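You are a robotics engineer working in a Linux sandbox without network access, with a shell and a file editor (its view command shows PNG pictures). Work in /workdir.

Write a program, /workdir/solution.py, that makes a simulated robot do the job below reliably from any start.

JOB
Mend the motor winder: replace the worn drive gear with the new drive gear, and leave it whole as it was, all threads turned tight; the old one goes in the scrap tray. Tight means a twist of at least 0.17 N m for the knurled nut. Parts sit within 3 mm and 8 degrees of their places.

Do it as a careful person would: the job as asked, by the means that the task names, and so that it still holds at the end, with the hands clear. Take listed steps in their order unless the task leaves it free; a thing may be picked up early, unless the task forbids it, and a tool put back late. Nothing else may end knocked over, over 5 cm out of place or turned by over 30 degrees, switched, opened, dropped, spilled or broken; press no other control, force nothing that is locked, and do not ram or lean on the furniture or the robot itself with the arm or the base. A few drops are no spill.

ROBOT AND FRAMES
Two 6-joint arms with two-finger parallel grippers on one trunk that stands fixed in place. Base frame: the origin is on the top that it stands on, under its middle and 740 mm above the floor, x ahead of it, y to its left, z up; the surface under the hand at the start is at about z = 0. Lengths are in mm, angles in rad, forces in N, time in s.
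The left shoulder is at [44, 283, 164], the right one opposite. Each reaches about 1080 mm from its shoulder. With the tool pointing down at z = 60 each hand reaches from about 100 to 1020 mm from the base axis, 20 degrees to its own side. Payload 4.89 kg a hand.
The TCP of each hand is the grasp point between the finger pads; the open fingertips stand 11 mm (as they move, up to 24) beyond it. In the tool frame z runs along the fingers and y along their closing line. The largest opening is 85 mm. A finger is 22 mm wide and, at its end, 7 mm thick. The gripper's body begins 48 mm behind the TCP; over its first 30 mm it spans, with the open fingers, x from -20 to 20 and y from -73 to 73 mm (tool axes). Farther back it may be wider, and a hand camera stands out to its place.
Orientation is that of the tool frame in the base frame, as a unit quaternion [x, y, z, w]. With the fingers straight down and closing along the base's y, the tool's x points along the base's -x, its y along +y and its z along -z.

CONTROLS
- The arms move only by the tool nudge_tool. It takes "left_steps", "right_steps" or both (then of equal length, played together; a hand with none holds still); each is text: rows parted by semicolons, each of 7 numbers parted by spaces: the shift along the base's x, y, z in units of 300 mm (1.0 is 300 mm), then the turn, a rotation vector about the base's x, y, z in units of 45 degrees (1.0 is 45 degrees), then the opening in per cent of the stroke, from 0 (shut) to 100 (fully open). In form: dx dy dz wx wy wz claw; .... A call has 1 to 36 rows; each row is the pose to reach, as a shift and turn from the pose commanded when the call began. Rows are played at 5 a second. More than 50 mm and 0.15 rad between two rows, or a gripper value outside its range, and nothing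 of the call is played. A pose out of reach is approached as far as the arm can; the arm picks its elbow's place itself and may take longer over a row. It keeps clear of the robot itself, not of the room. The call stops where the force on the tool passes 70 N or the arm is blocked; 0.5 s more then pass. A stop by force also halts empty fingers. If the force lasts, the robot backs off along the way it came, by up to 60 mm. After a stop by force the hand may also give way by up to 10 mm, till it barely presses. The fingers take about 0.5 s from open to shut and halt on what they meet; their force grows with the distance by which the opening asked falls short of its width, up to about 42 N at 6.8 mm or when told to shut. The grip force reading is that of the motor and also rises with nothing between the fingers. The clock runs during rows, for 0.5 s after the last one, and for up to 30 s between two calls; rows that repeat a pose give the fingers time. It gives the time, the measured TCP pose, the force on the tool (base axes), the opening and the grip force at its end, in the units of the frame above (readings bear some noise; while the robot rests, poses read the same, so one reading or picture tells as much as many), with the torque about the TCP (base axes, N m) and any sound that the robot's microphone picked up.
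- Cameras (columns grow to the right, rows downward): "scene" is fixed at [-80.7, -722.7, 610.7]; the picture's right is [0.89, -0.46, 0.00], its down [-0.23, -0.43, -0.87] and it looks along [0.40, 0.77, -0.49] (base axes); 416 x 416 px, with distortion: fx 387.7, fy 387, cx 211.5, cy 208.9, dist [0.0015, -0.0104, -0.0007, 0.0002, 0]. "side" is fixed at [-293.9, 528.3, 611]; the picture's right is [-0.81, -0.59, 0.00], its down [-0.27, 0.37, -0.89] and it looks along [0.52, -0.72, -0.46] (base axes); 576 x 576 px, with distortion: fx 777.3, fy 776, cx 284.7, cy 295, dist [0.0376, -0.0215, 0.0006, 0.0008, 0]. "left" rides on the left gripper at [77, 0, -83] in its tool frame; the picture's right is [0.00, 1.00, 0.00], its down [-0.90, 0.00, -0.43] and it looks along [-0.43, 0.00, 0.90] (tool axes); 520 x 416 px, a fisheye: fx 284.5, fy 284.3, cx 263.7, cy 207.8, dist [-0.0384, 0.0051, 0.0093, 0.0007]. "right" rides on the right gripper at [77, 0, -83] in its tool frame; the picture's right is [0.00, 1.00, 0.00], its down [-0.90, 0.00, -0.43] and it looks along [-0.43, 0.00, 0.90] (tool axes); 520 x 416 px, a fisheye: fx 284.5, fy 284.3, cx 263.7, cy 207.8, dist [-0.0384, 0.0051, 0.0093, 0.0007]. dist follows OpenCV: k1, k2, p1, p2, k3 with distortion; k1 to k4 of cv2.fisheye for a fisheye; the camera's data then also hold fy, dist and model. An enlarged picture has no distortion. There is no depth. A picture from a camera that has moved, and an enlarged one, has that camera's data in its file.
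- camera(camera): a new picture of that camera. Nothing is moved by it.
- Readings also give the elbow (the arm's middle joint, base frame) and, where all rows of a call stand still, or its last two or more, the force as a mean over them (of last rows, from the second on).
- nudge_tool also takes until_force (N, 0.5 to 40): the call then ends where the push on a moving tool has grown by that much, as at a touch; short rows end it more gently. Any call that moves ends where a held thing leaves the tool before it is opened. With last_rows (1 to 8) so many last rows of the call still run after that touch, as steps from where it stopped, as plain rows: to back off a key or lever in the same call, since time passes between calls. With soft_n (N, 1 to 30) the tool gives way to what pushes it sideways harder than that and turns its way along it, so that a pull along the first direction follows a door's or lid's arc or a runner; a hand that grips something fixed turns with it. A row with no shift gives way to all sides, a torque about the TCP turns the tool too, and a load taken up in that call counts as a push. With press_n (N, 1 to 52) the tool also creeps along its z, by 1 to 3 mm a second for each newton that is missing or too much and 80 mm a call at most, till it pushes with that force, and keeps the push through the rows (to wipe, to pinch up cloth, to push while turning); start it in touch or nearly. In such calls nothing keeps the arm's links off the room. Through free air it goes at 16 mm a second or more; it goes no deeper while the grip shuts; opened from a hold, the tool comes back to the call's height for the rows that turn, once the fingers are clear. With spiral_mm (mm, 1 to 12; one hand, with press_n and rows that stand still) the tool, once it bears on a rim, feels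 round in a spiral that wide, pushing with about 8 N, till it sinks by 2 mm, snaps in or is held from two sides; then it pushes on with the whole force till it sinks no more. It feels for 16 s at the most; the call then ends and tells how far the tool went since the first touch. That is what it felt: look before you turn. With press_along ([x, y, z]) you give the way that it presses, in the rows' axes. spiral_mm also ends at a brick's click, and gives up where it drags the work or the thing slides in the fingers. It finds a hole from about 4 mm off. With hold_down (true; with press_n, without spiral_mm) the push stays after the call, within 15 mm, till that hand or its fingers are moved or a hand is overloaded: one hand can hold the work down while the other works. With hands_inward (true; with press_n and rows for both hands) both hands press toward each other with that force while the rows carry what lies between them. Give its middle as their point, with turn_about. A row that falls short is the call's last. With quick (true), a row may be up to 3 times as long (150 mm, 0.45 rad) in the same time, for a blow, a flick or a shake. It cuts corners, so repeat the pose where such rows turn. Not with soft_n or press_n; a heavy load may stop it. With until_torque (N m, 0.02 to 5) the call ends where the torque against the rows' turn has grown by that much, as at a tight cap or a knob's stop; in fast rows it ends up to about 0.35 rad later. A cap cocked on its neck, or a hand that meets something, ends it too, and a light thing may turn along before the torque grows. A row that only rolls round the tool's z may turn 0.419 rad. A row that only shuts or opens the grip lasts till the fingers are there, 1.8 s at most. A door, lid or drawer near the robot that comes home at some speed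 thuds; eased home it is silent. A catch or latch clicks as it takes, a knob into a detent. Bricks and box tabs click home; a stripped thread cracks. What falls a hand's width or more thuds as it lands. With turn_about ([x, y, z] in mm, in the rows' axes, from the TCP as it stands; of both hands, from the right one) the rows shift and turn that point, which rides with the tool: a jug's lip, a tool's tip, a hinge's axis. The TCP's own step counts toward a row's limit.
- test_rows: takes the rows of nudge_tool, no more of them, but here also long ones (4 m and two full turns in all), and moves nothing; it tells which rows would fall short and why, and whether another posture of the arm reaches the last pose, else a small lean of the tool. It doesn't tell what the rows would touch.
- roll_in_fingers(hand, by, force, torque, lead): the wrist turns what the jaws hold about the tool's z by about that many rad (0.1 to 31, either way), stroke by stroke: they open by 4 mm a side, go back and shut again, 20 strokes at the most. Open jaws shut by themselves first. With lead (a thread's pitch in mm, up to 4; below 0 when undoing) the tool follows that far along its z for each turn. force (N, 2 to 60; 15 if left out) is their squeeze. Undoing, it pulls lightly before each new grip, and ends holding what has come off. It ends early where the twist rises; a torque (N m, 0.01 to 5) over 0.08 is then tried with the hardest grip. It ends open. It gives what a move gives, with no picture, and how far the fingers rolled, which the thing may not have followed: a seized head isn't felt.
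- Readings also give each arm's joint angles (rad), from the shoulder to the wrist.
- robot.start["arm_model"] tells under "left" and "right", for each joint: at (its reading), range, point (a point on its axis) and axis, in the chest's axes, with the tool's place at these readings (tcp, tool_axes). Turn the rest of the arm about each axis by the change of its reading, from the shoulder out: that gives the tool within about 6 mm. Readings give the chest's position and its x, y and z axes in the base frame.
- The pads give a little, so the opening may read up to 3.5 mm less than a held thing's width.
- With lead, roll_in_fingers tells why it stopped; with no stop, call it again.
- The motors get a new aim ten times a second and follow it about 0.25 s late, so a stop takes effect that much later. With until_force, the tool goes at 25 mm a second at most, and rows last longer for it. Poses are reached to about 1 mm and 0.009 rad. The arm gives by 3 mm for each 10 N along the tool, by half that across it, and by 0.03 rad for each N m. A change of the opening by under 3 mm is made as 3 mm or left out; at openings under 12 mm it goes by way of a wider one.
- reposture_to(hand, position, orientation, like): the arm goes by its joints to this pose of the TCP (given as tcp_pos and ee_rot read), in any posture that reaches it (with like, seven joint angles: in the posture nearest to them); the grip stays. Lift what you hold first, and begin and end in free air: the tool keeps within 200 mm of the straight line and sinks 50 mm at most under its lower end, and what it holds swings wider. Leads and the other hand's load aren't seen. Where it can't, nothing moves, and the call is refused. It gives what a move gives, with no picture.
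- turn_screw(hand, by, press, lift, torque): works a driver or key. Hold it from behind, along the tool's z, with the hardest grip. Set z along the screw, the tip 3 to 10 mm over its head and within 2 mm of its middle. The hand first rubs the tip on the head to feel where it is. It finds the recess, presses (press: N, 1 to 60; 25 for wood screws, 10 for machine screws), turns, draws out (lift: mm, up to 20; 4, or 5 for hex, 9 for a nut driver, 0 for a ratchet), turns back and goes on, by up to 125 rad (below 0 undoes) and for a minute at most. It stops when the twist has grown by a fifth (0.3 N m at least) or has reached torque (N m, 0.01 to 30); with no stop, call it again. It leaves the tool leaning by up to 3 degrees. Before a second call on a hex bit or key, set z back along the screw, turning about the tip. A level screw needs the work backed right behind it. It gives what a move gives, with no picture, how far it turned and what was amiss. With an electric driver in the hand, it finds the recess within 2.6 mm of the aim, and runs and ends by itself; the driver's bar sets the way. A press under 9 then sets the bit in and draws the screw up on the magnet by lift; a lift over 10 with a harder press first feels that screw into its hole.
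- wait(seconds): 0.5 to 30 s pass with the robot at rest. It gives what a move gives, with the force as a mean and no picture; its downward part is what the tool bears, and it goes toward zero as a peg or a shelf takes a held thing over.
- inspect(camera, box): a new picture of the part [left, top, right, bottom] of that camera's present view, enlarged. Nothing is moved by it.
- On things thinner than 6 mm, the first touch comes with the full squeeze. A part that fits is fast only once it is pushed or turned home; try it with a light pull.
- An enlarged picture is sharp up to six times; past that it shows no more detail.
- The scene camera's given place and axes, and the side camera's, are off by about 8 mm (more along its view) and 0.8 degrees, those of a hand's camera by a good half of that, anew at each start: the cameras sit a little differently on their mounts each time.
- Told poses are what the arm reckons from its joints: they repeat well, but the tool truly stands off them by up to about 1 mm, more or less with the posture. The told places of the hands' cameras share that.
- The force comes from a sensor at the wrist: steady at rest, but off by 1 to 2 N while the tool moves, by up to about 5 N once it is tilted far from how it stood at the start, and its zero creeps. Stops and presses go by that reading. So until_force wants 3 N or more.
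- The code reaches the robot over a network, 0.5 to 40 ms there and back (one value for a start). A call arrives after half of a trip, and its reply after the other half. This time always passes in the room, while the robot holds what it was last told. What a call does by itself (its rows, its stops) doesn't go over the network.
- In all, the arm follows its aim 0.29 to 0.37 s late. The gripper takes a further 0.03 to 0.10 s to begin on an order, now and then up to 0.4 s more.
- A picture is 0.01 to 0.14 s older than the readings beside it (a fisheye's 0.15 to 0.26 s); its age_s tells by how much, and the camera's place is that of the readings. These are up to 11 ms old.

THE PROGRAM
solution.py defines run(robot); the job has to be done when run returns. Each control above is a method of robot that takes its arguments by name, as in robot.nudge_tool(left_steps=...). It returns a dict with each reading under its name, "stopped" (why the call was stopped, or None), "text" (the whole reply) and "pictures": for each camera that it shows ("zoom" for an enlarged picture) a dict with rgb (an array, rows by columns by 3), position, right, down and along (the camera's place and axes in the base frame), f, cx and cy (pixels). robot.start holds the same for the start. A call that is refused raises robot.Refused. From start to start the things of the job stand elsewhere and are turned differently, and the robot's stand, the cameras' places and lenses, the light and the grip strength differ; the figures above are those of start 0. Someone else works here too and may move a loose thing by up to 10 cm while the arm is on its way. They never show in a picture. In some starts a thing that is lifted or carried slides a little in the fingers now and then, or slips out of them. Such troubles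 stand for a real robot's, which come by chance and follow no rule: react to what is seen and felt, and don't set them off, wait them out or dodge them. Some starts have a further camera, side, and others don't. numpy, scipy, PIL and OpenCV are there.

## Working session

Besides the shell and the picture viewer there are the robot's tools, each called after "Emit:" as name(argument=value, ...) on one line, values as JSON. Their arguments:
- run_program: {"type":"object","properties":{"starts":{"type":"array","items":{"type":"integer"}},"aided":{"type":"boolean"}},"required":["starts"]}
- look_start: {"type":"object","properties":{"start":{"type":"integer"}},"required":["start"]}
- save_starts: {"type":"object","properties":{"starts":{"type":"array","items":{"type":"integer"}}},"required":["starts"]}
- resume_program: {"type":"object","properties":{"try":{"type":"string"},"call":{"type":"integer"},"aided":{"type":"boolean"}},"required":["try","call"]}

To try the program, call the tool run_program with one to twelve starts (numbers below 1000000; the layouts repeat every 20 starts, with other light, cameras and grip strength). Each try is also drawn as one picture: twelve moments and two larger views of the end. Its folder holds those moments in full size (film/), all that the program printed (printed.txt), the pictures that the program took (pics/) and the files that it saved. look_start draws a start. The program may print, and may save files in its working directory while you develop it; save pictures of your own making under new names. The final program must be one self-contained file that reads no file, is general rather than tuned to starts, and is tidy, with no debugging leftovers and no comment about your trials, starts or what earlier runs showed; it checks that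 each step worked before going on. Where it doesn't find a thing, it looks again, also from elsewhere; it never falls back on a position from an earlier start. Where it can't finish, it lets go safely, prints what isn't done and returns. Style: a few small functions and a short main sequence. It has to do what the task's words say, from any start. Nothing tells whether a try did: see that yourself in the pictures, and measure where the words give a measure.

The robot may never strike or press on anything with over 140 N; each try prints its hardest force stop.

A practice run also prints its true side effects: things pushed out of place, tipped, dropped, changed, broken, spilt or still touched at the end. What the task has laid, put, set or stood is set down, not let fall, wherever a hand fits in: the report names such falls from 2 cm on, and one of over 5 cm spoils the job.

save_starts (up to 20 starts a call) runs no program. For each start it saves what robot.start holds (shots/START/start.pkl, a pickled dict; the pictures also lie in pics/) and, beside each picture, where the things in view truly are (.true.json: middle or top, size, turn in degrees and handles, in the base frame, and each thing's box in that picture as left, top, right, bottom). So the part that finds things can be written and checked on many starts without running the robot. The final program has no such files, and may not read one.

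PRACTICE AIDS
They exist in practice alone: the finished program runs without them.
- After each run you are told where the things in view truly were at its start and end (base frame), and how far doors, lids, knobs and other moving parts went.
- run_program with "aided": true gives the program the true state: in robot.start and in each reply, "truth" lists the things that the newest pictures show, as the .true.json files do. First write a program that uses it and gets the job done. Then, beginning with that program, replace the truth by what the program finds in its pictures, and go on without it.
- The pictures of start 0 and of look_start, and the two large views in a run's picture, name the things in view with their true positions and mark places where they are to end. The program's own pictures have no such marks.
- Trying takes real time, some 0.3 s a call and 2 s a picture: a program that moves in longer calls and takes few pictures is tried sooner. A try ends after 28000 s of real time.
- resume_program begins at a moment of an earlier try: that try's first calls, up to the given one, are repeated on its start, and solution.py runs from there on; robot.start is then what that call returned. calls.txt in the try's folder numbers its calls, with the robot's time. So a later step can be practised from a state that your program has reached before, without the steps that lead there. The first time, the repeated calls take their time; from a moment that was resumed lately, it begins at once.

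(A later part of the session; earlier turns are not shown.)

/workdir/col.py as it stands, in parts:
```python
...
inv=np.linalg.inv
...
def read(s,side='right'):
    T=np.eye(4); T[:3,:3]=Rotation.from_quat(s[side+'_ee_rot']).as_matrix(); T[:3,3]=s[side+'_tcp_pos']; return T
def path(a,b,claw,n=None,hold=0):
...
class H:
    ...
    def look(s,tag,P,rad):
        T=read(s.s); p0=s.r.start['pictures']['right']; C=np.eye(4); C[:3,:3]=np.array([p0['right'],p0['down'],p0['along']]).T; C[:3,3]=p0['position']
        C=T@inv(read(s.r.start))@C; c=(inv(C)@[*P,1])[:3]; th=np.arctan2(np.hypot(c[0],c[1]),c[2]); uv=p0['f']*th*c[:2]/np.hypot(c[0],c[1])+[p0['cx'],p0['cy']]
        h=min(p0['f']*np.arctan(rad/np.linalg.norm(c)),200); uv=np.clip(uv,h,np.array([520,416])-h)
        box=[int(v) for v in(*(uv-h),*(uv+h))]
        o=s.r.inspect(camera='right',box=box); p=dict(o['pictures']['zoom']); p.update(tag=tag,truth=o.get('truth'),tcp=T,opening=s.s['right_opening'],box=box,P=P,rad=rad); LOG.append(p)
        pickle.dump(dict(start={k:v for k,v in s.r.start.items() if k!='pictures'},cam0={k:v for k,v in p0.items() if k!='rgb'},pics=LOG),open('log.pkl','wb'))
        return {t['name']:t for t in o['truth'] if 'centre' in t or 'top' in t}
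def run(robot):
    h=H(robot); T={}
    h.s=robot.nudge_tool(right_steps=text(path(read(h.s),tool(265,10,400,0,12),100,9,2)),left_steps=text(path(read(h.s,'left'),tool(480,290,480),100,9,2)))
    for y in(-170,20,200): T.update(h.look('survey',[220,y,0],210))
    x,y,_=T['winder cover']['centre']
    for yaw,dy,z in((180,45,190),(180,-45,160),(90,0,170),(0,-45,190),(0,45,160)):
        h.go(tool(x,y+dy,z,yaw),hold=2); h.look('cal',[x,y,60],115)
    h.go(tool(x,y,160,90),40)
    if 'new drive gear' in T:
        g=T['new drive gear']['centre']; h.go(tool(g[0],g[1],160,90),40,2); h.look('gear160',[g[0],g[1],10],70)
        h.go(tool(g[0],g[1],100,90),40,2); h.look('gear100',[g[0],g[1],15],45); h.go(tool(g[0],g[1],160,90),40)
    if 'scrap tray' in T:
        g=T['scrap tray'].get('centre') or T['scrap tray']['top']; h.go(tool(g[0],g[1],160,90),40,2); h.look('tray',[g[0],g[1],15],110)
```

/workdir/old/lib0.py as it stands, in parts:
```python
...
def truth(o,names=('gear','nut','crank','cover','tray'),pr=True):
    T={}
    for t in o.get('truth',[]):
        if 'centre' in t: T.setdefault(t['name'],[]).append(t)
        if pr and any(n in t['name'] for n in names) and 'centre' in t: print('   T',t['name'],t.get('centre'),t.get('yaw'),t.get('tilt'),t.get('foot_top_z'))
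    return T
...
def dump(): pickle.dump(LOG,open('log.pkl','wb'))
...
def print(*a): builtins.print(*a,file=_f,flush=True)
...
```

View /workdir/m1.png

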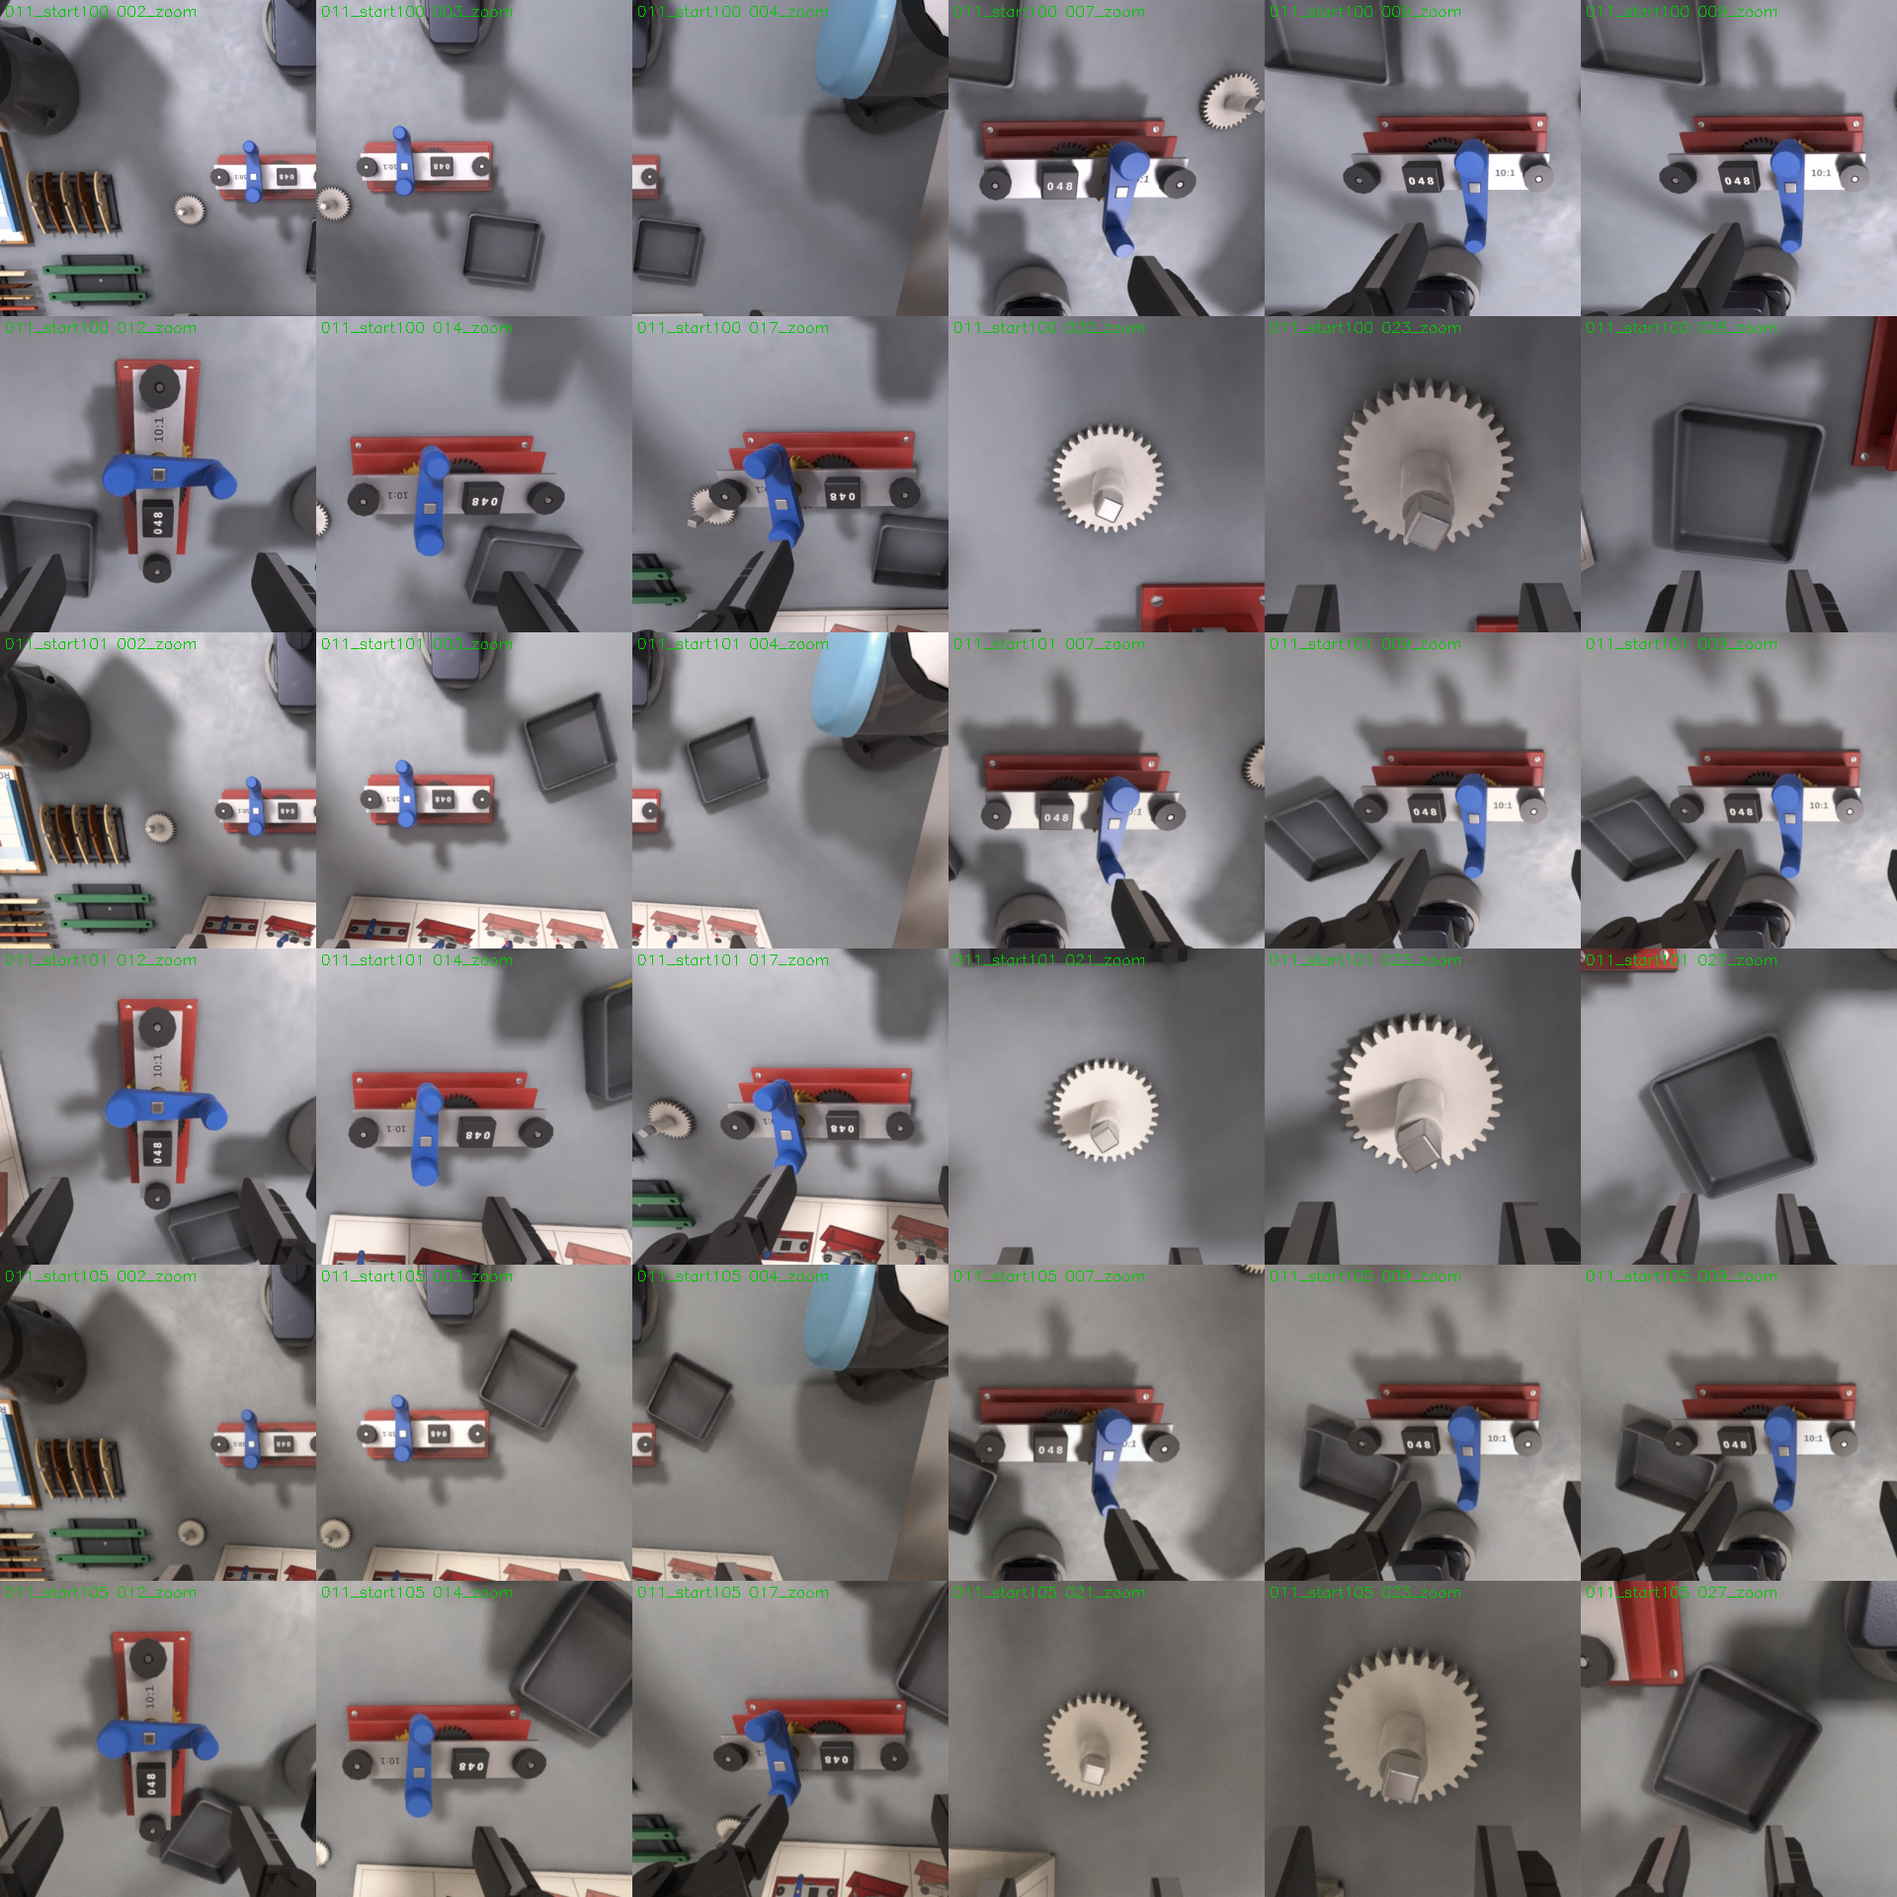

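```bash
cd /workdir && cat > a_vision.py <<'EOF'
"""Swap the motor winder's worn drive gear for the new one, with the right hand and its camera.

Lengths are in mm, angles in degrees unless named otherwise, and poses are 4 x 4 matrices.
A part's frame stands at its foot, on its axis; the winder's stands on the table under its middle.
"""
import itertools
from dataclasses import dataclass

import cv2
import numpy as np
from numpy.linalg import inv, norm
from scipy.optimize import least_squares
from scipy.spatial.transform import Rotation


# ---------------------------------------------------------------- poses

def motion(v):
    """The pose with the shift v[:3] and the rotation vector v[3:] (rad)."""
    T = np.eye(4)
    T[:3, :3] = cv2.Rodrigues(np.array(v[3:], float))[0]
    T[:3, 3] = v[:3]
    return T


def pose(x=0.0, y=0.0, z=0.0, yaw=0.0):
    return motion([x, y, z, 0, 0, np.radians(yaw)])


def leaning(angle):
    return motion([0, 0, 0, 0, np.radians(angle), 0])


def rotvec(T):
    return Rotation.from_matrix(T[:3, :3]).as_rotvec()


def heading(T):
    """The yaw of T's y axis, counted within the wrist's range."""
    return (np.degrees(np.arctan2(-T[0, 1], T[1, 1])) + 135) % 360 - 135


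def apply(T, points):
    return np.asarray(points) @ T[:3, :3].T + T[:3, 3]


def grid(step, x, y, z=0):
    """Shifts of up to x, y and z either way."""
    axes = [np.arange(-(half // step), half // step + 1) * step for half in (x, y, z)]
    return np.stack(np.meshgrid(*axes), -1).reshape(-1, 3)


DOWN = np.diag([-1.0, 1.0, -1.0, 1.0])


# ---------------------------------------------------------------- shapes

@dataclass
class Shape:
    """Points and tangents along a thing's edges, and convex solids (rows of planes) that hide them."""
    points: np.ndarray
    tangents: np.ndarray
    solids: list

    def __add__(self, other):
        return Shape(np.r_[self.points, other.points], np.r_[self.tangents, other.tangents],
                     self.solids + other.solids)

    def __getitem__(self, chosen):
        return Shape(self.points[chosen], self.tangents[chosen], self.solids)

    def at(self, T):
        back = inv(T)
        return Shape(apply(T, self.points), self.tangents @ T[:3, :3].T, [s @ back for s in self.solids])


def box(hx, hy, x=0.0, y=0.0):
    return np.array([[hx, hy], [-hx, hy], [-hx, -hy], [hx, -hy]]) + [x, y]


def ring(r, x=0.0, y=0.0, corners=24):
    angles = np.arange(corners) * 2 * np.pi / corners
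    return np.c_[x + r * np.cos(angles), y + r * np.sin(angles)]


def edge(outline, z, step=2.0):
    """A level, closed edge."""
    points, tangents = [], []
    for a, b in zip(outline, np.roll(outline, -1, 0)):
        count = max(1, int(norm(b - a) / step))
        points += [[*(a + (b - a) * (i + 0.5) / count), z] for i in range(count)]
        tangents += [[*((b - a) / norm(b - a)), 0]] * count
    return Shape(np.array(points), np.array(tangents), [])


def solid(outline, low, high):
    """An upright convex prism whose edges are not looked for."""
    sides = np.roll(outline, -1, 0) - outline
    out = np.c_[sides[:, 1], -sides[:, 0]] / norm(sides, axis=1)[:, None]
    planes = np.r_[np.c_[out, 0 * out[:, 0], -(out * outline).sum(1)], [[0, 0, 1, -high], [0, 0, -1, low]]]
    return Shape(np.zeros((0, 3)), np.zeros((0, 3)), [planes])


def prism(outline, low, high, step=2.0):
    return solid(outline, low, high) + edge(outline, low, step) + edge(outline, high, step)


def teeth():
    radii = np.array([22.2, 24.0, 25.45, 25.45, 24.0, 22.2])
    angles = np.arange(32)[:, None] * np.pi / 16 + np.array([-1.4, -1.1, -0.5, 0.5, 1.1, 1.4]) / radii
    return np.c_[(radii * np.cos(angles)).ravel(), (radii * np.sin(angles)).ravel()]


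def finger(side, opening):
    gap = opening / 2
    return (solid(box(11.5, 4.3, 0, side * (gap + 3.7)), -16, 24)
            + solid(box(14, 12, 0, side * (gap + 13)), -50, 4)
            + solid(box(20, 32, 0, side * (gap + 32)), -60, -18))


CRANK_ARM = np.array([[23.9, 11.05], [-36.1, 7.57], [-36.1, -7.57], [23.9, -11.05]])
CRANK = (prism(CRANK_ARM, 0, 9, 1.5) + edge(box(4.6, 4.6), 9, 1)
         + solid(ring(10.7, 23.9), 0, 19.7) + solid(ring(9.1, 23.9), 0, 22.2) + edge(ring(9.1, 23.9), 22.2)
         + solid(ring(8.4, -36.1), 0, 28.8) + solid(ring(6.05, -36.1), 0, 32) + edge(ring(6.05, -36.1), 32))
NUT = prism(ring(12.5, corners=12), 4, 13, 1.2) + edge(ring(3.4, corners=16), 13)
COVER = (prism(box(17, 82), 0, 4.7) + prism(box(11.6, 11.6, 0, 20), 4.7, 18.5) + edge(ring(7.5, 0, -22), 4.7)
         + edge(ring(3.6, 0, 72, 16), 4.7) + edge(ring(3.6, 0, -72, 16), 4.7))
SQUARE = prism(box(4.4, 4.4), 33, 43, 0.6)
GEAR = solid(ring(22), 0, 8) + edge(teeth(), 8) + solid(ring(7), 0, 33) + edge(ring(7), 33) + SQUARE
TRAY = edge(box(55, 50), 29, 3) + edge(box(52, 47), 29, 3)
BODY = (prism(box(36, 92), 0, 4) + prism(box(29, 84), 41, 45) + solid(box(22, 74), 0, 41)
        + solid(ring(25, 0, 10), 46, 55))
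for sx, sy in itertools.product((-1, 1), repeat=2):
    BODY += edge(ring(3.2, 28 * sx, 84 * sy, 12), 4.7)
WINDER = (BODY + GEAR[:0].at(pose(0, -22, 55)) + COVER.at(pose(0, 0, 66)) + NUT.at(pose(0, -72, 71))
          + NUT.at(pose(0, 72, 71)) + CRANK.at(pose(0, -22, 88)))


# ---------------------------------------------------------------- seeing

class View:
    """An enlarged picture of the hand camera, with the tool's pose and the fingers as they stood."""

    def __init__(self, picture, tool, opening, mount):
        self.image = cv2.GaussianBlur(picture["rgb"].astype(np.float32), (0, 0), 0.8)
        self.f, self.centre = picture["f"], np.array([picture["cx"], picture["cy"]])
        self.tool, self.mount = tool, mount
        self.fingers = (finger(1, opening) + finger(-1, opening)).at(tool)
        self.grain = np.median(norm(np.gradient(self.image, axis=1), axis=2))
        self.fields = {}

    @property
    def eye(self):
        return self.tool @ self.mount

    def project(self, points):
        p = apply(inv(self.eye), points)
        return self.f * p[..., :2] / p[..., 2:] + self.centre

    def scale(self, point):
        """Pixels to a millimetre at that point."""
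        return self.f / apply(inv(self.eye), point)[2]

    def normals(self, shape):
        d = self.project(shape.points + 0.1 * shape.tangents) - self.project(shape.points)
        return np.c_[d[:, 1], -d[:, 0]] / norm(d, axis=1)[:, None]

    def open_to(self, points, solids):
        """Which of the points no solid hides."""
        free, rays = np.ones(len(points), bool), self.eye[:3, 3] - points
        for planes in solids:
            rate = rays @ planes[:, :3].T + 1e-9
            t = -(points @ planes[:, :3].T + planes[:, 3] + 0.25) / rate
            free &= np.where(rate < 0, t, 0).max(1, initial=0) >= np.where(rate > 0, t, 1).min(1, initial=1)
        return free

    def shows(self, shape):
        inside = (abs(self.project(shape.points) - 260) < 254).all(1)
        return inside & self.open_to(shape.points, shape.solids + self.fingers.solids)

    def field(self, blur):
        """Edge direction at each pixel as a double angle, about 1 long near a clear edge."""
        blur = round(max(blur, 1.0) * 2) / 2
        if blur not in self.fields:
            smooth = cv2.GaussianBlur(np.log(self.image + 25), (0, 0), blur / 2)
            gy, gx = np.gradient(smooth * blur, axis=(0, 1))
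            tensor = np.dstack([(gx * gx - gy * gy).sum(2), 2 * (gx * gy).sum(2), (gx * gx + gy * gy).sum(2)])
            tensor = cv2.GaussianBlur(tensor, (0, 0), blur / 2)
            self.fields[blur] = tensor[..., :2] / (tensor[..., 2:] + 0.005)
        return self.fields[blur]

    def match(self, shape, shifts, blur, most=120):
        """How well the shape's edges lie on the picture's after each of the shifts (blur in mm)."""
        shape = shape[self.open_to(shape.points, shape.solids)]
        shape = shape[::len(shape.points) // most + 1]
        n = self.normals(shape)
        uv = self.project(shape.points + shifts[:, None]).astype(np.float32)
        found = cv2.remap(self.field(blur * self.scale(shape.points.mean(0))), uv, None, cv2.INTER_LINEAR)
        return found.reshape(len(shifts), -1) @ np.c_[n[:, 0] ** 2 - n[:, 1] ** 2, 2 * n.prod(1)].ravel() / len(n)

    def edges(self, shape, reach):
        """Indices of the points in sight, the edge pixels within reach of them, normals and weights."""
        seen = np.flatnonzero(self.shows(shape))
        if not len(seen):
            return seen, np.zeros((0, 2)), np.zeros((0, 2)), np.zeros(0)
        uv, n = self.project(shape.points[seen]), self.normals(shape[seen])
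        steps = np.arange(-reach - 2, reach + 3)
        across = (uv[:, None] + steps[:, None] * n[:, None]).astype(np.float32)
        profile = cv2.remap(self.image, across, None, cv2.INTER_LINEAR, borderMode=cv2.BORDER_REPLICATE)
        slope = norm(profile[:, 2:] - profile[:, :-2], axis=2) / 2
        before, peak, after = slope[:, :-2], slope[:, 1:-1], slope[:, 2:]
        merit = np.sqrt(peak) * (peak >= before) * (peak >= after) * np.exp(-(steps[2:-2] / (reach + 0.7)) ** 2)
        best = np.arange(len(seen)), merit.argmax(1)
        bend = np.minimum(before + after - 2 * peak, -1e-6)[best]
        offset = steps[2:-2][best[1]] + np.clip((before - after)[best] / (2 * bend), -0.5, 0.5)
        weight = np.clip((peak[best] - 2 * self.grain) / (3 + 3 * self.grain), 0, 1) * (merit[best] > 0)
        return seen, uv + offset[:, None] * n, n, weight

    def misses(self, points, edges):
        seen, found, n, weight = edges
        return weight * ((self.project(points[seen]) - found) * n).sum(1)

    def agreement(self, shape):
        """The share of the shape's edges that the picture shows where they should be."""
        seen, found, n, weight = self.edges(shape, 2)
        off = ((self.project(shape.points[seen]) - found) * n).sum(1)
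        return (np.minimum(2 * weight, 1) * np.exp(-(off / 1.2) ** 2)).sum() / max(len(seen), 40)


def robust(misses, reach):
    """Residuals under which stray edges count for little."""
    return np.sign(misses) * np.sqrt(np.log1p((misses * 4 / reach) ** 2))


def refine(view, shape, start, slack, reaches=(4, 3, 2, 2)):
    """Fit a shape's pose to the picture; slack tells how far it may move along and about its axes."""
    v = np.zeros(6)
    for reach in reaches:
        edges = view.edges(shape.at(start @ motion(v * slack)), reach)
        v = least_squares(lambda v: np.r_[robust(view.misses(apply(start @ motion(v * slack), shape.points), edges),
                                                 reach), 1.5 * v], v, max_nfev=8).x
    return start @ motion(v * slack)


def best_fit(view, shape, poses, shifts, blur, most=120):
    scores = np.array([view.match(shape.at(T), shifts, blur, most) for T in poses])
    i, j = np.unravel_index(scores.argmax(), scores.shape)
    return pose(*shifts[j]) @ poses[i]


STANDING = np.array([3, 3, 0.02, 1e-4, 1e-4, 0.1])
FREE = np.array([3, 3, 3, 0.03, 0.03, 0.1])


def search(view, shape, outline, symmetry, near, span):
    """The likeliest upright poses of a thing within span (x, y) of near, each with its agreement."""
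    step = float(np.clip(max(span) / 12, 2, 4))
    size = norm(shape.points[:, :2], axis=1).max()
    turn = symmetry if outline is not shape and size < 30 else np.degrees(step / size)
    poses = [pose(*near, yaw) for yaw in np.arange(0, symmetry, turn)]
    shifts = grid(step, *span)
    scores = np.array([view.match(outline.at(T), shifts, step * 0.8, 80) for T in poses])
    found = []
    for _ in range(3):
        i, j = np.unravel_index(scores.argmax(), scores.shape)
        scores[:, norm(shifts - shifts[j], axis=1) < 12] = -1
        turns = [pose(*shifts[j]) @ poses[i] @ pose(yaw=a) for a in np.arange(-turn, turn, 40 / size)[:int(symmetry * size / 40) + 1]]
        T = refine(view, shape, best_fit(view, shape, turns, grid(0.8, step, step), 0.6, 400), STANDING)
        found.append((view.agreement(shape.at(T)), T))
    return found


def calibrate(views, winder):
    """The camera's mount and the winder's pose that agree best with views from several sides."""
    mount, scale = views[0].mount, np.array([8, 8, 8, 0.02, 0.02, 0.02, 20, 20, 0.01, 0.005, 0.005, 0.2])
    apparent = []
    for view in views:
        turns = [winder @ pose(yaw=a) for a in np.arange(-4.5, 5, 1.5)]
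        rough = best_fit(view, WINDER, turns, grid(2, 24, 24, 8), 2, 200)
        apparent.append(refine(view, WINDER, rough, FREE, (8, 6, 4, 3, 2)))

    def misses(v):
        for view in views:
            view.mount = mount @ motion((v * scale)[:6])
        points = apply(winder @ motion((v * scale)[6:]), WINDER.points)
        return np.concatenate([view.misses(points, e) for view, e in zip(views, edges)])

    edges = [view.edges(WINDER.at(T), 2) for view, T in zip(views, apparent)]
    v = least_squares(lambda v: np.r_[misses(v), v], np.zeros(12), loss="soft_l1").x
    for reach in (4, 3, 2, 2):
        misses(v)
        edges = [view.edges(WINDER.at(winder @ motion((v * scale)[6:])), reach) for view in views]
        v = least_squares(lambda v: np.r_[robust(misses(v), reach), v], v, max_nfev=10).x
    misses(v)
    return views[0].mount, winder @ motion((v * scale)[6:])
EOF
cat > dv.py <<'EOF'
import pickle, glob, time, sys, json
from a_vision import *
np.set_printoptions(precision=2,suppress=True,linewidth=200)
def read(s,side='right'):
    T=np.eye(4); T[:3,:3]=Rotation.from_quat(s[side+'_ee_rot']).as_matrix(); T[:3,3]=s[side+'_tcp_pos']; return T
def campose(p):
    C=np.eye(4); C[:3,:3]=Rotation.from_matrix(np.array([p['right'],p['down'],p['along']]).T).as_matrix(); C[:3,3]=p['position']; return C
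def load(run):
    d=pickle.load(open(f'runs/{run}/log.pkl','rb')); m0=inv(read(d['start']))@campose(d['cam0']); V=[]; truth={}
    for p in d['pics']:
        T=campose(p)@inv(m0); T[:3,3]=p['tcp'][:3,3]
        v=View(p,T,p['opening'],m0); v.tag=p['tag']; v.p=p; V.append(v)
        truth.update({t['name']:t for t in p['truth'] if 'centre' in t or 'top' in t})
    return V,truth
def overlay(v,shape,S=2,crop=False,size=520):
    im=cv2.resize(v.p['rgb'],None,fx=S,fy=S,interpolation=cv2.INTER_CUBIC)
    seen,q,n,w=v.edges(shape,2); uv=v.project(shape.points[seen]); r=np.abs(((uv-q)*n).sum(1))
    for u,rr,ww in zip(uv,r,w): cv2.circle(im,tuple(np.round((u+.5)*S-.5).astype(int).tolist()),1,(0,255,0) if rr<.8 and ww>.2 else (255,0,255),-1)
    if crop and len(uv):
        c=(uv.min(0)+uv.max(0))/2*S; h=np.ptp(uv,axis=0).max()/2*S+20; im=cv2.getRectSubPix(im,(int(2*h),int(2*h)),tuple(c.tolist()))
    return cv2.resize(im,(size,size),interpolation=cv2.INTER_AREA if im.shape[0]>size else cv2.INTER_CUBIC)
def mont(ims,cols,out='m1.png'):
    ims=list(ims)
    while len(ims)%cols: ims.append(0*ims[0])
    cv2.imwrite(out,np.vstack([np.hstack(ims[i:i+cols]) for i in range(0,len(ims),cols)])[...,::-1])
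def xy(T): return np.array([*T[:3,3],heading(T)])
EOF
cat > t1.py <<'EOF'
from dv import *
GO=edge(ring(24,corners=48),8)
M={}
for s in range(100,112):
    V,tr=load(f'011_start{s}'); t=time.time(); out={}
    for name,sh,ol,sym in(('winder cover',WINDER,WINDER,360),('new drive gear',GEAR,GO,90),('scrap tray',TRAY,TRAY,180)):
        F=sorted([f for v in V[:3] for f in search(v,sh,ol,sym,[220,v.p['P'][1],0],(180,110))],key=lambda f:-f[0])
        g=tr[name].get('centre') or tr[name]['top']; T=F[0][1]; out[name]=T
        print(s,name[:6],'err',T[:2,3]-g[:2],round(heading(T),1),tr[name]['yaw'],'score %.2f'%F[0][0],'next',[round(f[0],2) for f in F if norm(f[1][:2,3]-T[:2,3])>15][:2],round(time.time()-t,1))
    m0=V[0].mount; m,W=calibrate(V[3:8],out['winder cover']); d=inv(m0)@m; M[s]=(m,W)
    print('  cal',d[:3,3],rotvec(d)*1000,'W',W[:3,3]-[*tr['winder cover']['centre'][:2],0],rotvec(W)*1000,[round(v.agreement(WINDER.at(W)),2) for v in V[3:8]],round(time.time()-t,1))
pickle.dump(M,open('M.pkl','wb'))
EOF
python t1.py 2>&1 | sed 's/np.float64//g'
```

```text
100 winder err [-2.68 -2.66] 0.5 -90.0 score 0.57 next [(0.38), (0.37)] 21.6
100 new dr err [-0.85 -5.91] -24.9 -25.0 score 0.79 next [(0.34), (0.32)] 22.9
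100 scrap  err [-0.85  0.48] 82.4 82.0 score 0.58 next [(0.29), (0.26)] 27.7
  cal [-1.43 -2.42  9.25] [-5.89  5.09  7.5 ] W [-0.22 -0.31  0.  ] [-1.59  1.87 -1.3 ] [(0.71), (0.75), (0.8), (0.73), (0.75)] 33.0
101 winder err [-1.55 -0.52] -0.2 -90.0 score 0.66 next [(0.36), (0.31)] 18.8
101 new dr err [-2.88  1.59] -57.3 123.0 score 0.78 next [(0.43), (0.38)] 20.0
101 scrap  err [-1.31 -0.95] 110.8 -69.0 score 0.80 next [(0.6), (0.51)] 24.5
  cal [ 1.83 -2.49 -3.55] [-11.3   -3.16  -3.4 ] W [ 0.49 -0.58 -0.  ] [-2.41 -0.68  0.25] [(0.71), (0.72), (0.78), (0.71), (0.72)] 28.8
102 winder err [-0.5   0.68] -0.2 -90.0 score 0.79 next [(0.37), (0.36)] 19.4
102 new dr err [-0.6   1.01] -29.9 83.0 score 0.72 next [(0.35), (0.34)] 20.7
102 scrap  err [0.04 1.08] 104.8 -75.0 score 0.53 next [(0.43), (0.43)] 25.3
  cal [0.49 2.5  1.2 ] [ 5.89 -0.7  -5.01] W [-0.46  0.1   0.01] [-0.67  2.74  1.68] [(0.7), (0.66), (0.73), (0.71), (0.71)] 30.7
103 winder err [-4.13  0.83] 0.1 -90.0 score 0.77 next [(0.34), (0.26)] 19.1
103 new dr err [-3.96  2.45] -28.3 -17.0 score 0.76 next [(0.29), (0.29)] 20.9
103 scrap  err [-5.31  0.95] 142.8 143.0 score 0.80 next [(0.24), (0.24)] 26.4
  cal [ 1.36  3.36 -1.03] [-2.28 -4.02  1.46] W [ 0.18  0.44 -0.  ] [0.62 1.13 0.16] [(0.69), (0.69), (0.77), (0.73), (0.72)] 30.7
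104 winder err [-0.53  2.94] 0.1 -90.0 score 0.82 next [(0.41), (0.41)] 19.5
104 new dr err [-0.83  3.82] -51.0 39.0 score 0.78 next [(0.38), (0.36)] 20.8
104 scrap  err [-1.12  3.77] 25.5 -155.0 score 0.71 next [(0.44), (0.38)] 25.3
  cal [ 0.63 -0.13 -1.66] [ -1.38 -10.93   0.54] W [-0.44 -0.8  -0.  ] [-4.29  1.26  0.15] [(0.69), (0.7), (0.73), (0.71), (0.73)] 29.8
105 winder err [ 0.05 -5.96] 0.1 -90.0 score 0.69 next [(0.41), (0.41)] 19.8
105 new dr err [-1.61 -3.82] -15.5 74.0 score 0.73 next [(0.38), (0.29)] 21.0
105 scrap  err [-0.39 -6.88] 63.4 -117.0 score 0.72 next [(0.38), (0.36)] 26.2
  cal [ 6.39 -0.23 -4.02] [-2.72 -0.49  0.44] W [ 0.05 -0.33 -0.  ] [-2.26  0.63  1.37] [(0.67), (0.69), (0.81), (0.75), (0.7)] 30.8
106 winder err [-2.82 -4.66] -0.6 -90.0 score 0.75 next [(0.43), (0.41)] 18.5
106 new dr err [-2.26 -6.17] -56.9 -146.0 score 0.77 next [(0.39), (0.29)] 20.1
106 scrap  err [-1.15 -5.29] 111.5 -68.0 score 0.87 next [(0.45), (0.4)] 24.6
  cal [ 5.5   1.1  -0.97] [-4.    1.83 -9.47] W [ 0.02  0.16 -0.  ] [-0.81  0.05 -1.56] [(0.73), (0.71), (0.82), (0.77), (0.73)] 28.9
107 winder err [1.56 4.06] -0.1 -90.0 score 0.73 next [(0.42), (0.4)] 21.2
107 new dr err [0.79 5.26] -35.0 -35.0 score 0.77 next [(0.36), (0.34)] 22.5
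107 scrap  err [1.17 3.97] 73.7 -106.0 score 0.81 next [(0.47), (0.44)] 27.2
  cal [-1.07 -1.24 -1.93] [ 0.52 -6.91 -1.52] W [ 0.05 -0.3  -0.  ] [-2.9   0.41 -2.57] [(0.67), (0.7), (0.76), (0.7), (0.71)] 31.1
108 winder err [ 0.8  -5.14] -0.0 -90.0 score 0.70 next [(0.45), (0.39)] 19.1
108 new dr err [ 0.11 -6.84] -77.6 102.0 score 0.79 next [(0.35), (0.3)] 21.1
108 scrap  err [ 0.44 -5.5 ] 50.8 -129.0 score 0.81 next [(0.45), (0.43)] 26.9
  cal [ 0.9  -1.    1.75] [ 2.67 10.41 -1.75] W [-0.82 -0.19  0.01] [-1.23  2.47  3.56] [(0.74), (0.78), (0.8), (0.76), (0.74)] 32.7
109 winder err [ 1.41 -0.15] -0.2 -90.0 score 0.70 next [(0.42), (0.38)] 22.6
109 new dr err [3.85 0.8 ] -61.9 -152.0 score 0.82 next [(0.36), (0.27)] 23.9
109 scrap  err [2.21 1.75] 141.6 -38.0 score 0.67 next [(0.46), (0.41)] 28.4
  cal [-3.81 -0.36  5.71] [ 3.96  9.77 -0.36] W [0.63 0.57 0.01] [ 1.9  -1.88 -2.01] [(0.73), (0.74), (0.8), (0.75), (0.74)] 33.1
110 winder err [-1.01 -5.54] 0.5 -90.0 score 0.73 next [(0.39), (0.39)] 21.2
110 new dr err [ 0.06 -8.49] -77.4 -168.0 score 0.78 next [(0.36), (0.29)] 23.0
110 scrap  err [-2.74 -4.66] 145.9 145.0 score 0.73 next [(0.45), (0.41)] 27.5
  cal [ 2.88 -0.36  4.32] [-0.14  4.26 12.08] W [-0.46 -0.52  0.01] [-1.36  1.42 -2.56] [(0.68), (0.66), (0.78), (0.69), (0.7)] 32.4
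111 winder err [4.71 4.03] -0.1 -90.0 score 0.45 next [(0.34), (0.33)] 20.7
111 new dr err [7.23 1.63] -41.8 138.0 score 0.72 next [(0.35), (0.26)] 22.2
111 scrap  err [ 8.92 -6.18] 98.9 -81.0 score 0.61 next [(0.41), (0.38)] 27.0
  cal [ -1.53  -0.5  -15.94] [-0.17  1.83 -1.45] W [-0.04 -0.3  -0.01] [-2.96  1.1   2.26] [(0.68), (0.7), (0.76), (0.7), (0.7)] 31.2
```

```bash
cd /workdir && python - <<'EOF'
s=open('a_vision.py').read()
s=s.replace('''class View:
    """An enlarged picture of the hand camera, with the tool's pose and the fingers as they stood."""

    def __init__(self, picture, tool, opening, mount):''','''@dataclass
class Mounting:
    """The camera's pose on the tool, and the small tilt between the tool's told and true axes."""
    camera: np.ndarray
    tilt: np.ndarray

    def tool(self, told):
        T = self.tilt @ told
        T[:3, 3] = told[:3, 3]
        return T


class View:
    """An enlarged picture of the hand camera, with the tool's pose and the fingers as they stood."""

    def __init__(self, picture, told, opening, mounting):''')
s=s.replace('''        self.tool, self.mount = tool, mount
        self.fingers = (finger(1, opening) + finger(-1, opening)).at(tool)
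''','''        self.told, self.mounting = told, mounting
        self.fingers = (finger(1, opening) + finger(-1, opening)).at(told)
''')
s=s.replace('''    @property
    def eye(self):
        return self.tool @ self.mount
''','''    @property
    def tool(self):
        return self.mounting.tool(self.told)

    @property
    def eye(self):
        return self.tool @ self.mounting.camera
''')
i=s.index('def calibrate')
s=s[:i]+'''def calibrate(views, rough):
    """Set the views' mounting so that they agree on the winder, and return the winder's pose."""
    mounting, told = views[0].mounting, views[0].mounting.camera
    edges = []
    for view in views:
        turns = [rough @ pose(yaw=a) for a in np.arange(-4.5, 5, 1.5)]
        apparent = best_fit(view, WINDER, turns, grid(2, 26, 26), 2, 200)
        apparent = best_fit(view, WINDER, [apparent], grid(2, 16, 16, 24), 1.5, 200)
        edges.append(view.edges(WINDER.at(refine(view, WINDER, apparent, 3 * FREE, (8, 6, 4, 3, 2))), 2))

    def assume(v):
        mounting.camera = told @ motion([*8 * v[:3], *0.02 * v[3:6]])
        mounting.tilt = motion([0, 0, 0, *0.005 * v[6:8], 0])
        return rough @ pose(*20 * v[8:10], 0, 10 * v[10])

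    def misses(v):
        points = apply(assume(v), WINDER.points)
        return np.concatenate([view.misses(points, e) for view, e in zip(views, edges)])

    v = least_squares(lambda v: np.r_[misses(v), v], np.zeros(11), loss="soft_l1").x
    for reach in (4, 3, 2, 2):
        winder = WINDER.at(assume(v))
        edges = [view.edges(winder, reach) for view in views]
        v = least_squares(lambda v: np.r_[robust(misses(v), reach), v], v, max_nfev=10).x
    return assume(v)
'''
open('a_vision.py','w').write(s)
s=open('dv.py').read()
s=s.replace("V=[]; truth={}","V=[]; truth={}; mo=Mounting(m0,np.eye(4))").replace("p['opening'],m0)","p['opening'],mo)")
s+='''
def loadcal(s):
    V,tr=load(f'011_start{s}'); c,t,W=pickle.load(open('M.pkl','rb'))[s]; V[0].mounting.camera=c; V[0].mounting.tilt=t; return V,tr,W
GO=edge(ring(24,corners=48),8)
'''
open('dv.py','w').write(s)
EOF
cat > t1.py <<'EOF'
from dv import *
M={}; ims=[]
for s in range(100,112):
    V,tr=load(f'011_start{s}'); t=time.time(); g=tr['winder cover']['centre']; mo=V[0].mounting; m0=mo.camera
    W=calibrate(V[3:8],pose(g[0]+6,g[1]-5,0,1)); d=inv(m0)@mo.camera; M[s]=(mo.camera,mo.tilt,W)
    print(s,'cal',d[:3,3],rotvec(d)*1000,'tilt',rotvec(mo.tilt)*1000,'W',W[:2,3]-g[:2],round(heading(W),2),np.array([v.agreement(WINDER.at(W)) for v in V[3:8]]),round(time.time()-t,1))
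    for v in V[8:]:
        name,sh,ol,sym=('scrap tray',TRAY,TRAY,180) if v.tag=='tray' else ('new drive gear',GEAR,GO,90)
        g=tr[name].get('centre') or tr[name]['top']
        q,T=max(search(v,sh,ol,sym,[g[0]+3,g[1]-2,0],(15,15)),key=lambda f:f[0])
        print('     ',v.tag,T[:2,3]-g[:2],round((heading(T)-tr[name]['yaw']+45)%90-45,1),round(q,2))
        if s in(100,102,105,111): ims.append(overlay(v,sh.at(T),crop=True,size=480))
    if s in(100,102,105,111): ims.append(overlay(V[6],WINDER.at(W),crop=True,size=480))
pickle.dump(M,open('M.pkl','wb')); mont(ims,4)
EOF
python t1.py 2>&1 | sed 's/np.float64//g'
```

```text
100 cal [-1.38 -2.47  9.22] [-6.11  4.88  7.54] tilt [ 0.01 -0.95  0.  ] W [ 0.01 -0.19] -0.08 [0.71 0.75 0.8  0.73 0.74] 2.6
      gear160 [ 0.94 -1.9 ] -28.6 0.34
      gear100 [-0.77 -4.34] 10.9 0.21
      tray [-1.15  0.48] -0.0 0.59
101 cal [ 1.8  -2.53 -3.56] [-11.51  -3.01  -3.32] tilt [1.89 0.04 0.  ] W [ 0.45 -0.2 ] 0.01 [0.71 0.72 0.78 0.71 0.73] 2.9
      gear160 [ 1.18 -2.44] -5.8 0.37
      gear100 [-0.78 -4.94] 11.1 0.2
      tray [0.29 0.25] -0.0 0.67
102 cal [0.4  2.68 1.21] [ 6.75 -0.3  -4.94] tilt [ 1.24 -3.93  0.  ] W [0.16 0.3 ] 0.09 [0.7  0.68 0.73 0.72 0.7 ] 2.7
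      gear160 [ 0.05 -1.66] 5.7 0.34
      gear100 [ 0.06 -4.26] 10.7 0.21
      tray [-0.47  0.01] -0.2 0.56
103 cal [ 1.35  3.4  -1.03] [-2.04 -3.96  1.57] tilt [-0.32 -1.85  0.  ] W [0.46 0.36] -0.0 [0.69 0.69 0.76 0.74 0.73] 2.8
      gear160 [-0.31 -1.82] 5.5 0.35
      gear100 [-1.04 -4.  ] 11.5 0.22
      tray [0.63 0.67] -0.2 0.59
104 cal [ 0.56 -0.15 -1.66] [ -1.48 -10.61   0.55] tilt [ 4.17 -1.23  0.  ] W [-0.21 -0.04] 0.01 [0.71 0.7  0.75 0.72 0.72] 2.7
      gear160 [ 1.21 -1.99] -5.6 0.37
      gear100 [-1.65 -6.51] 28.0 0.17
      tray [-0.64  0.06] 0.1 0.59
105 cal [ 6.4  -0.28 -4.04] [-2.96 -0.55  0.43] tilt [ 1.73 -0.41  0.  ] W [0.13 0.02] 0.08 [0.67 0.69 0.81 0.75 0.7 ] 2.6
      gear160 [-1.89 -2.31] 3.4 0.31
      gear100 [-2.62 -5.83] 16.7 0.16
      tray [-0.27  0.78] 0.5 0.59
106 cal [ 5.54  1.1  -0.98] [-4.02  1.67 -9.52] tilt [0.85 0.55 0.  ] W [-0.04  0.32] -0.09 [0.73 0.71 0.83 0.77 0.73] 2.8
      gear160 [-0.15 -2.35] -7.6 0.33
      gear100 [-0.83 -4.48] 10.8 0.26
      tray [-1.06  0.08] -0.2 0.62
107 cal [-1.07 -1.25 -1.94] [ 0.45 -6.88 -1.44] tilt [ 2.53 -0.22  0.  ] W [0.09 0.18] -0.15 [0.67 0.71 0.76 0.71 0.71] 3.5
      gear160 [ 1.27 -1.96] -17.0 0.34
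      gear100 [ 1.26 -4.86] 32.5 0.16
      tray [-0.3   0.86] -0.3 0.57
108 cal [ 0.93 -1.03  1.76] [ 2.54 10.23 -1.66] tilt [ 1.06 -1.84  0.  ] W [-0.45  0.02] 0.19 [0.74 0.78 0.8  0.76 0.75] 2.6
      gear160 [-0.61 -2.  ] 6.2 0.33
      gear100 [-0.01 -4.77] 0.4 0.23
      tray [-0.72  0.58] 0.0 0.6
109 cal [-3.78 -0.32  5.72] [ 4.19  9.64 -0.26] tilt [-1.76  1.52  0.  ] W [0.34 0.24] -0.12 [0.74 0.75 0.8  0.75 0.74] 2.6
      gear160 [ 2.51 -5.35] -27.9 0.27
      gear100 [ 2.16 -5.68] -28.2 0.23
      tray [-0.05  0.54] -0.2 0.56
110 cal [ 2.86 -0.07  4.34] [ 1.24  4.31 12.39] tilt [ 2.75 -2.75  0.  ] W [-0.06 -0.09] -0.16 [0.7  0.7  0.77 0.71 0.7 ] 2.6
      gear160 [ 1.01 -1.91] -28.1 0.38
      gear100 [-0.35 -5.46] 0.4 0.25
      tray [-0.21  1.07] 0.1 0.57
111 cal [ -1.55  -0.46 -15.95] [ 0.    1.91 -1.28] tilt [ 2.92 -1.51  0.  ] W [0.2  0.23] 0.11 [0.69 0.71 0.76 0.7  0.71] 3.2
      gear160 [ 1.85 -0.57] -5.0 0.36
      gear100 [-0.02 -3.81] 11.8 0.23
      tray [0.76 0.18] -0.1 0.64
```

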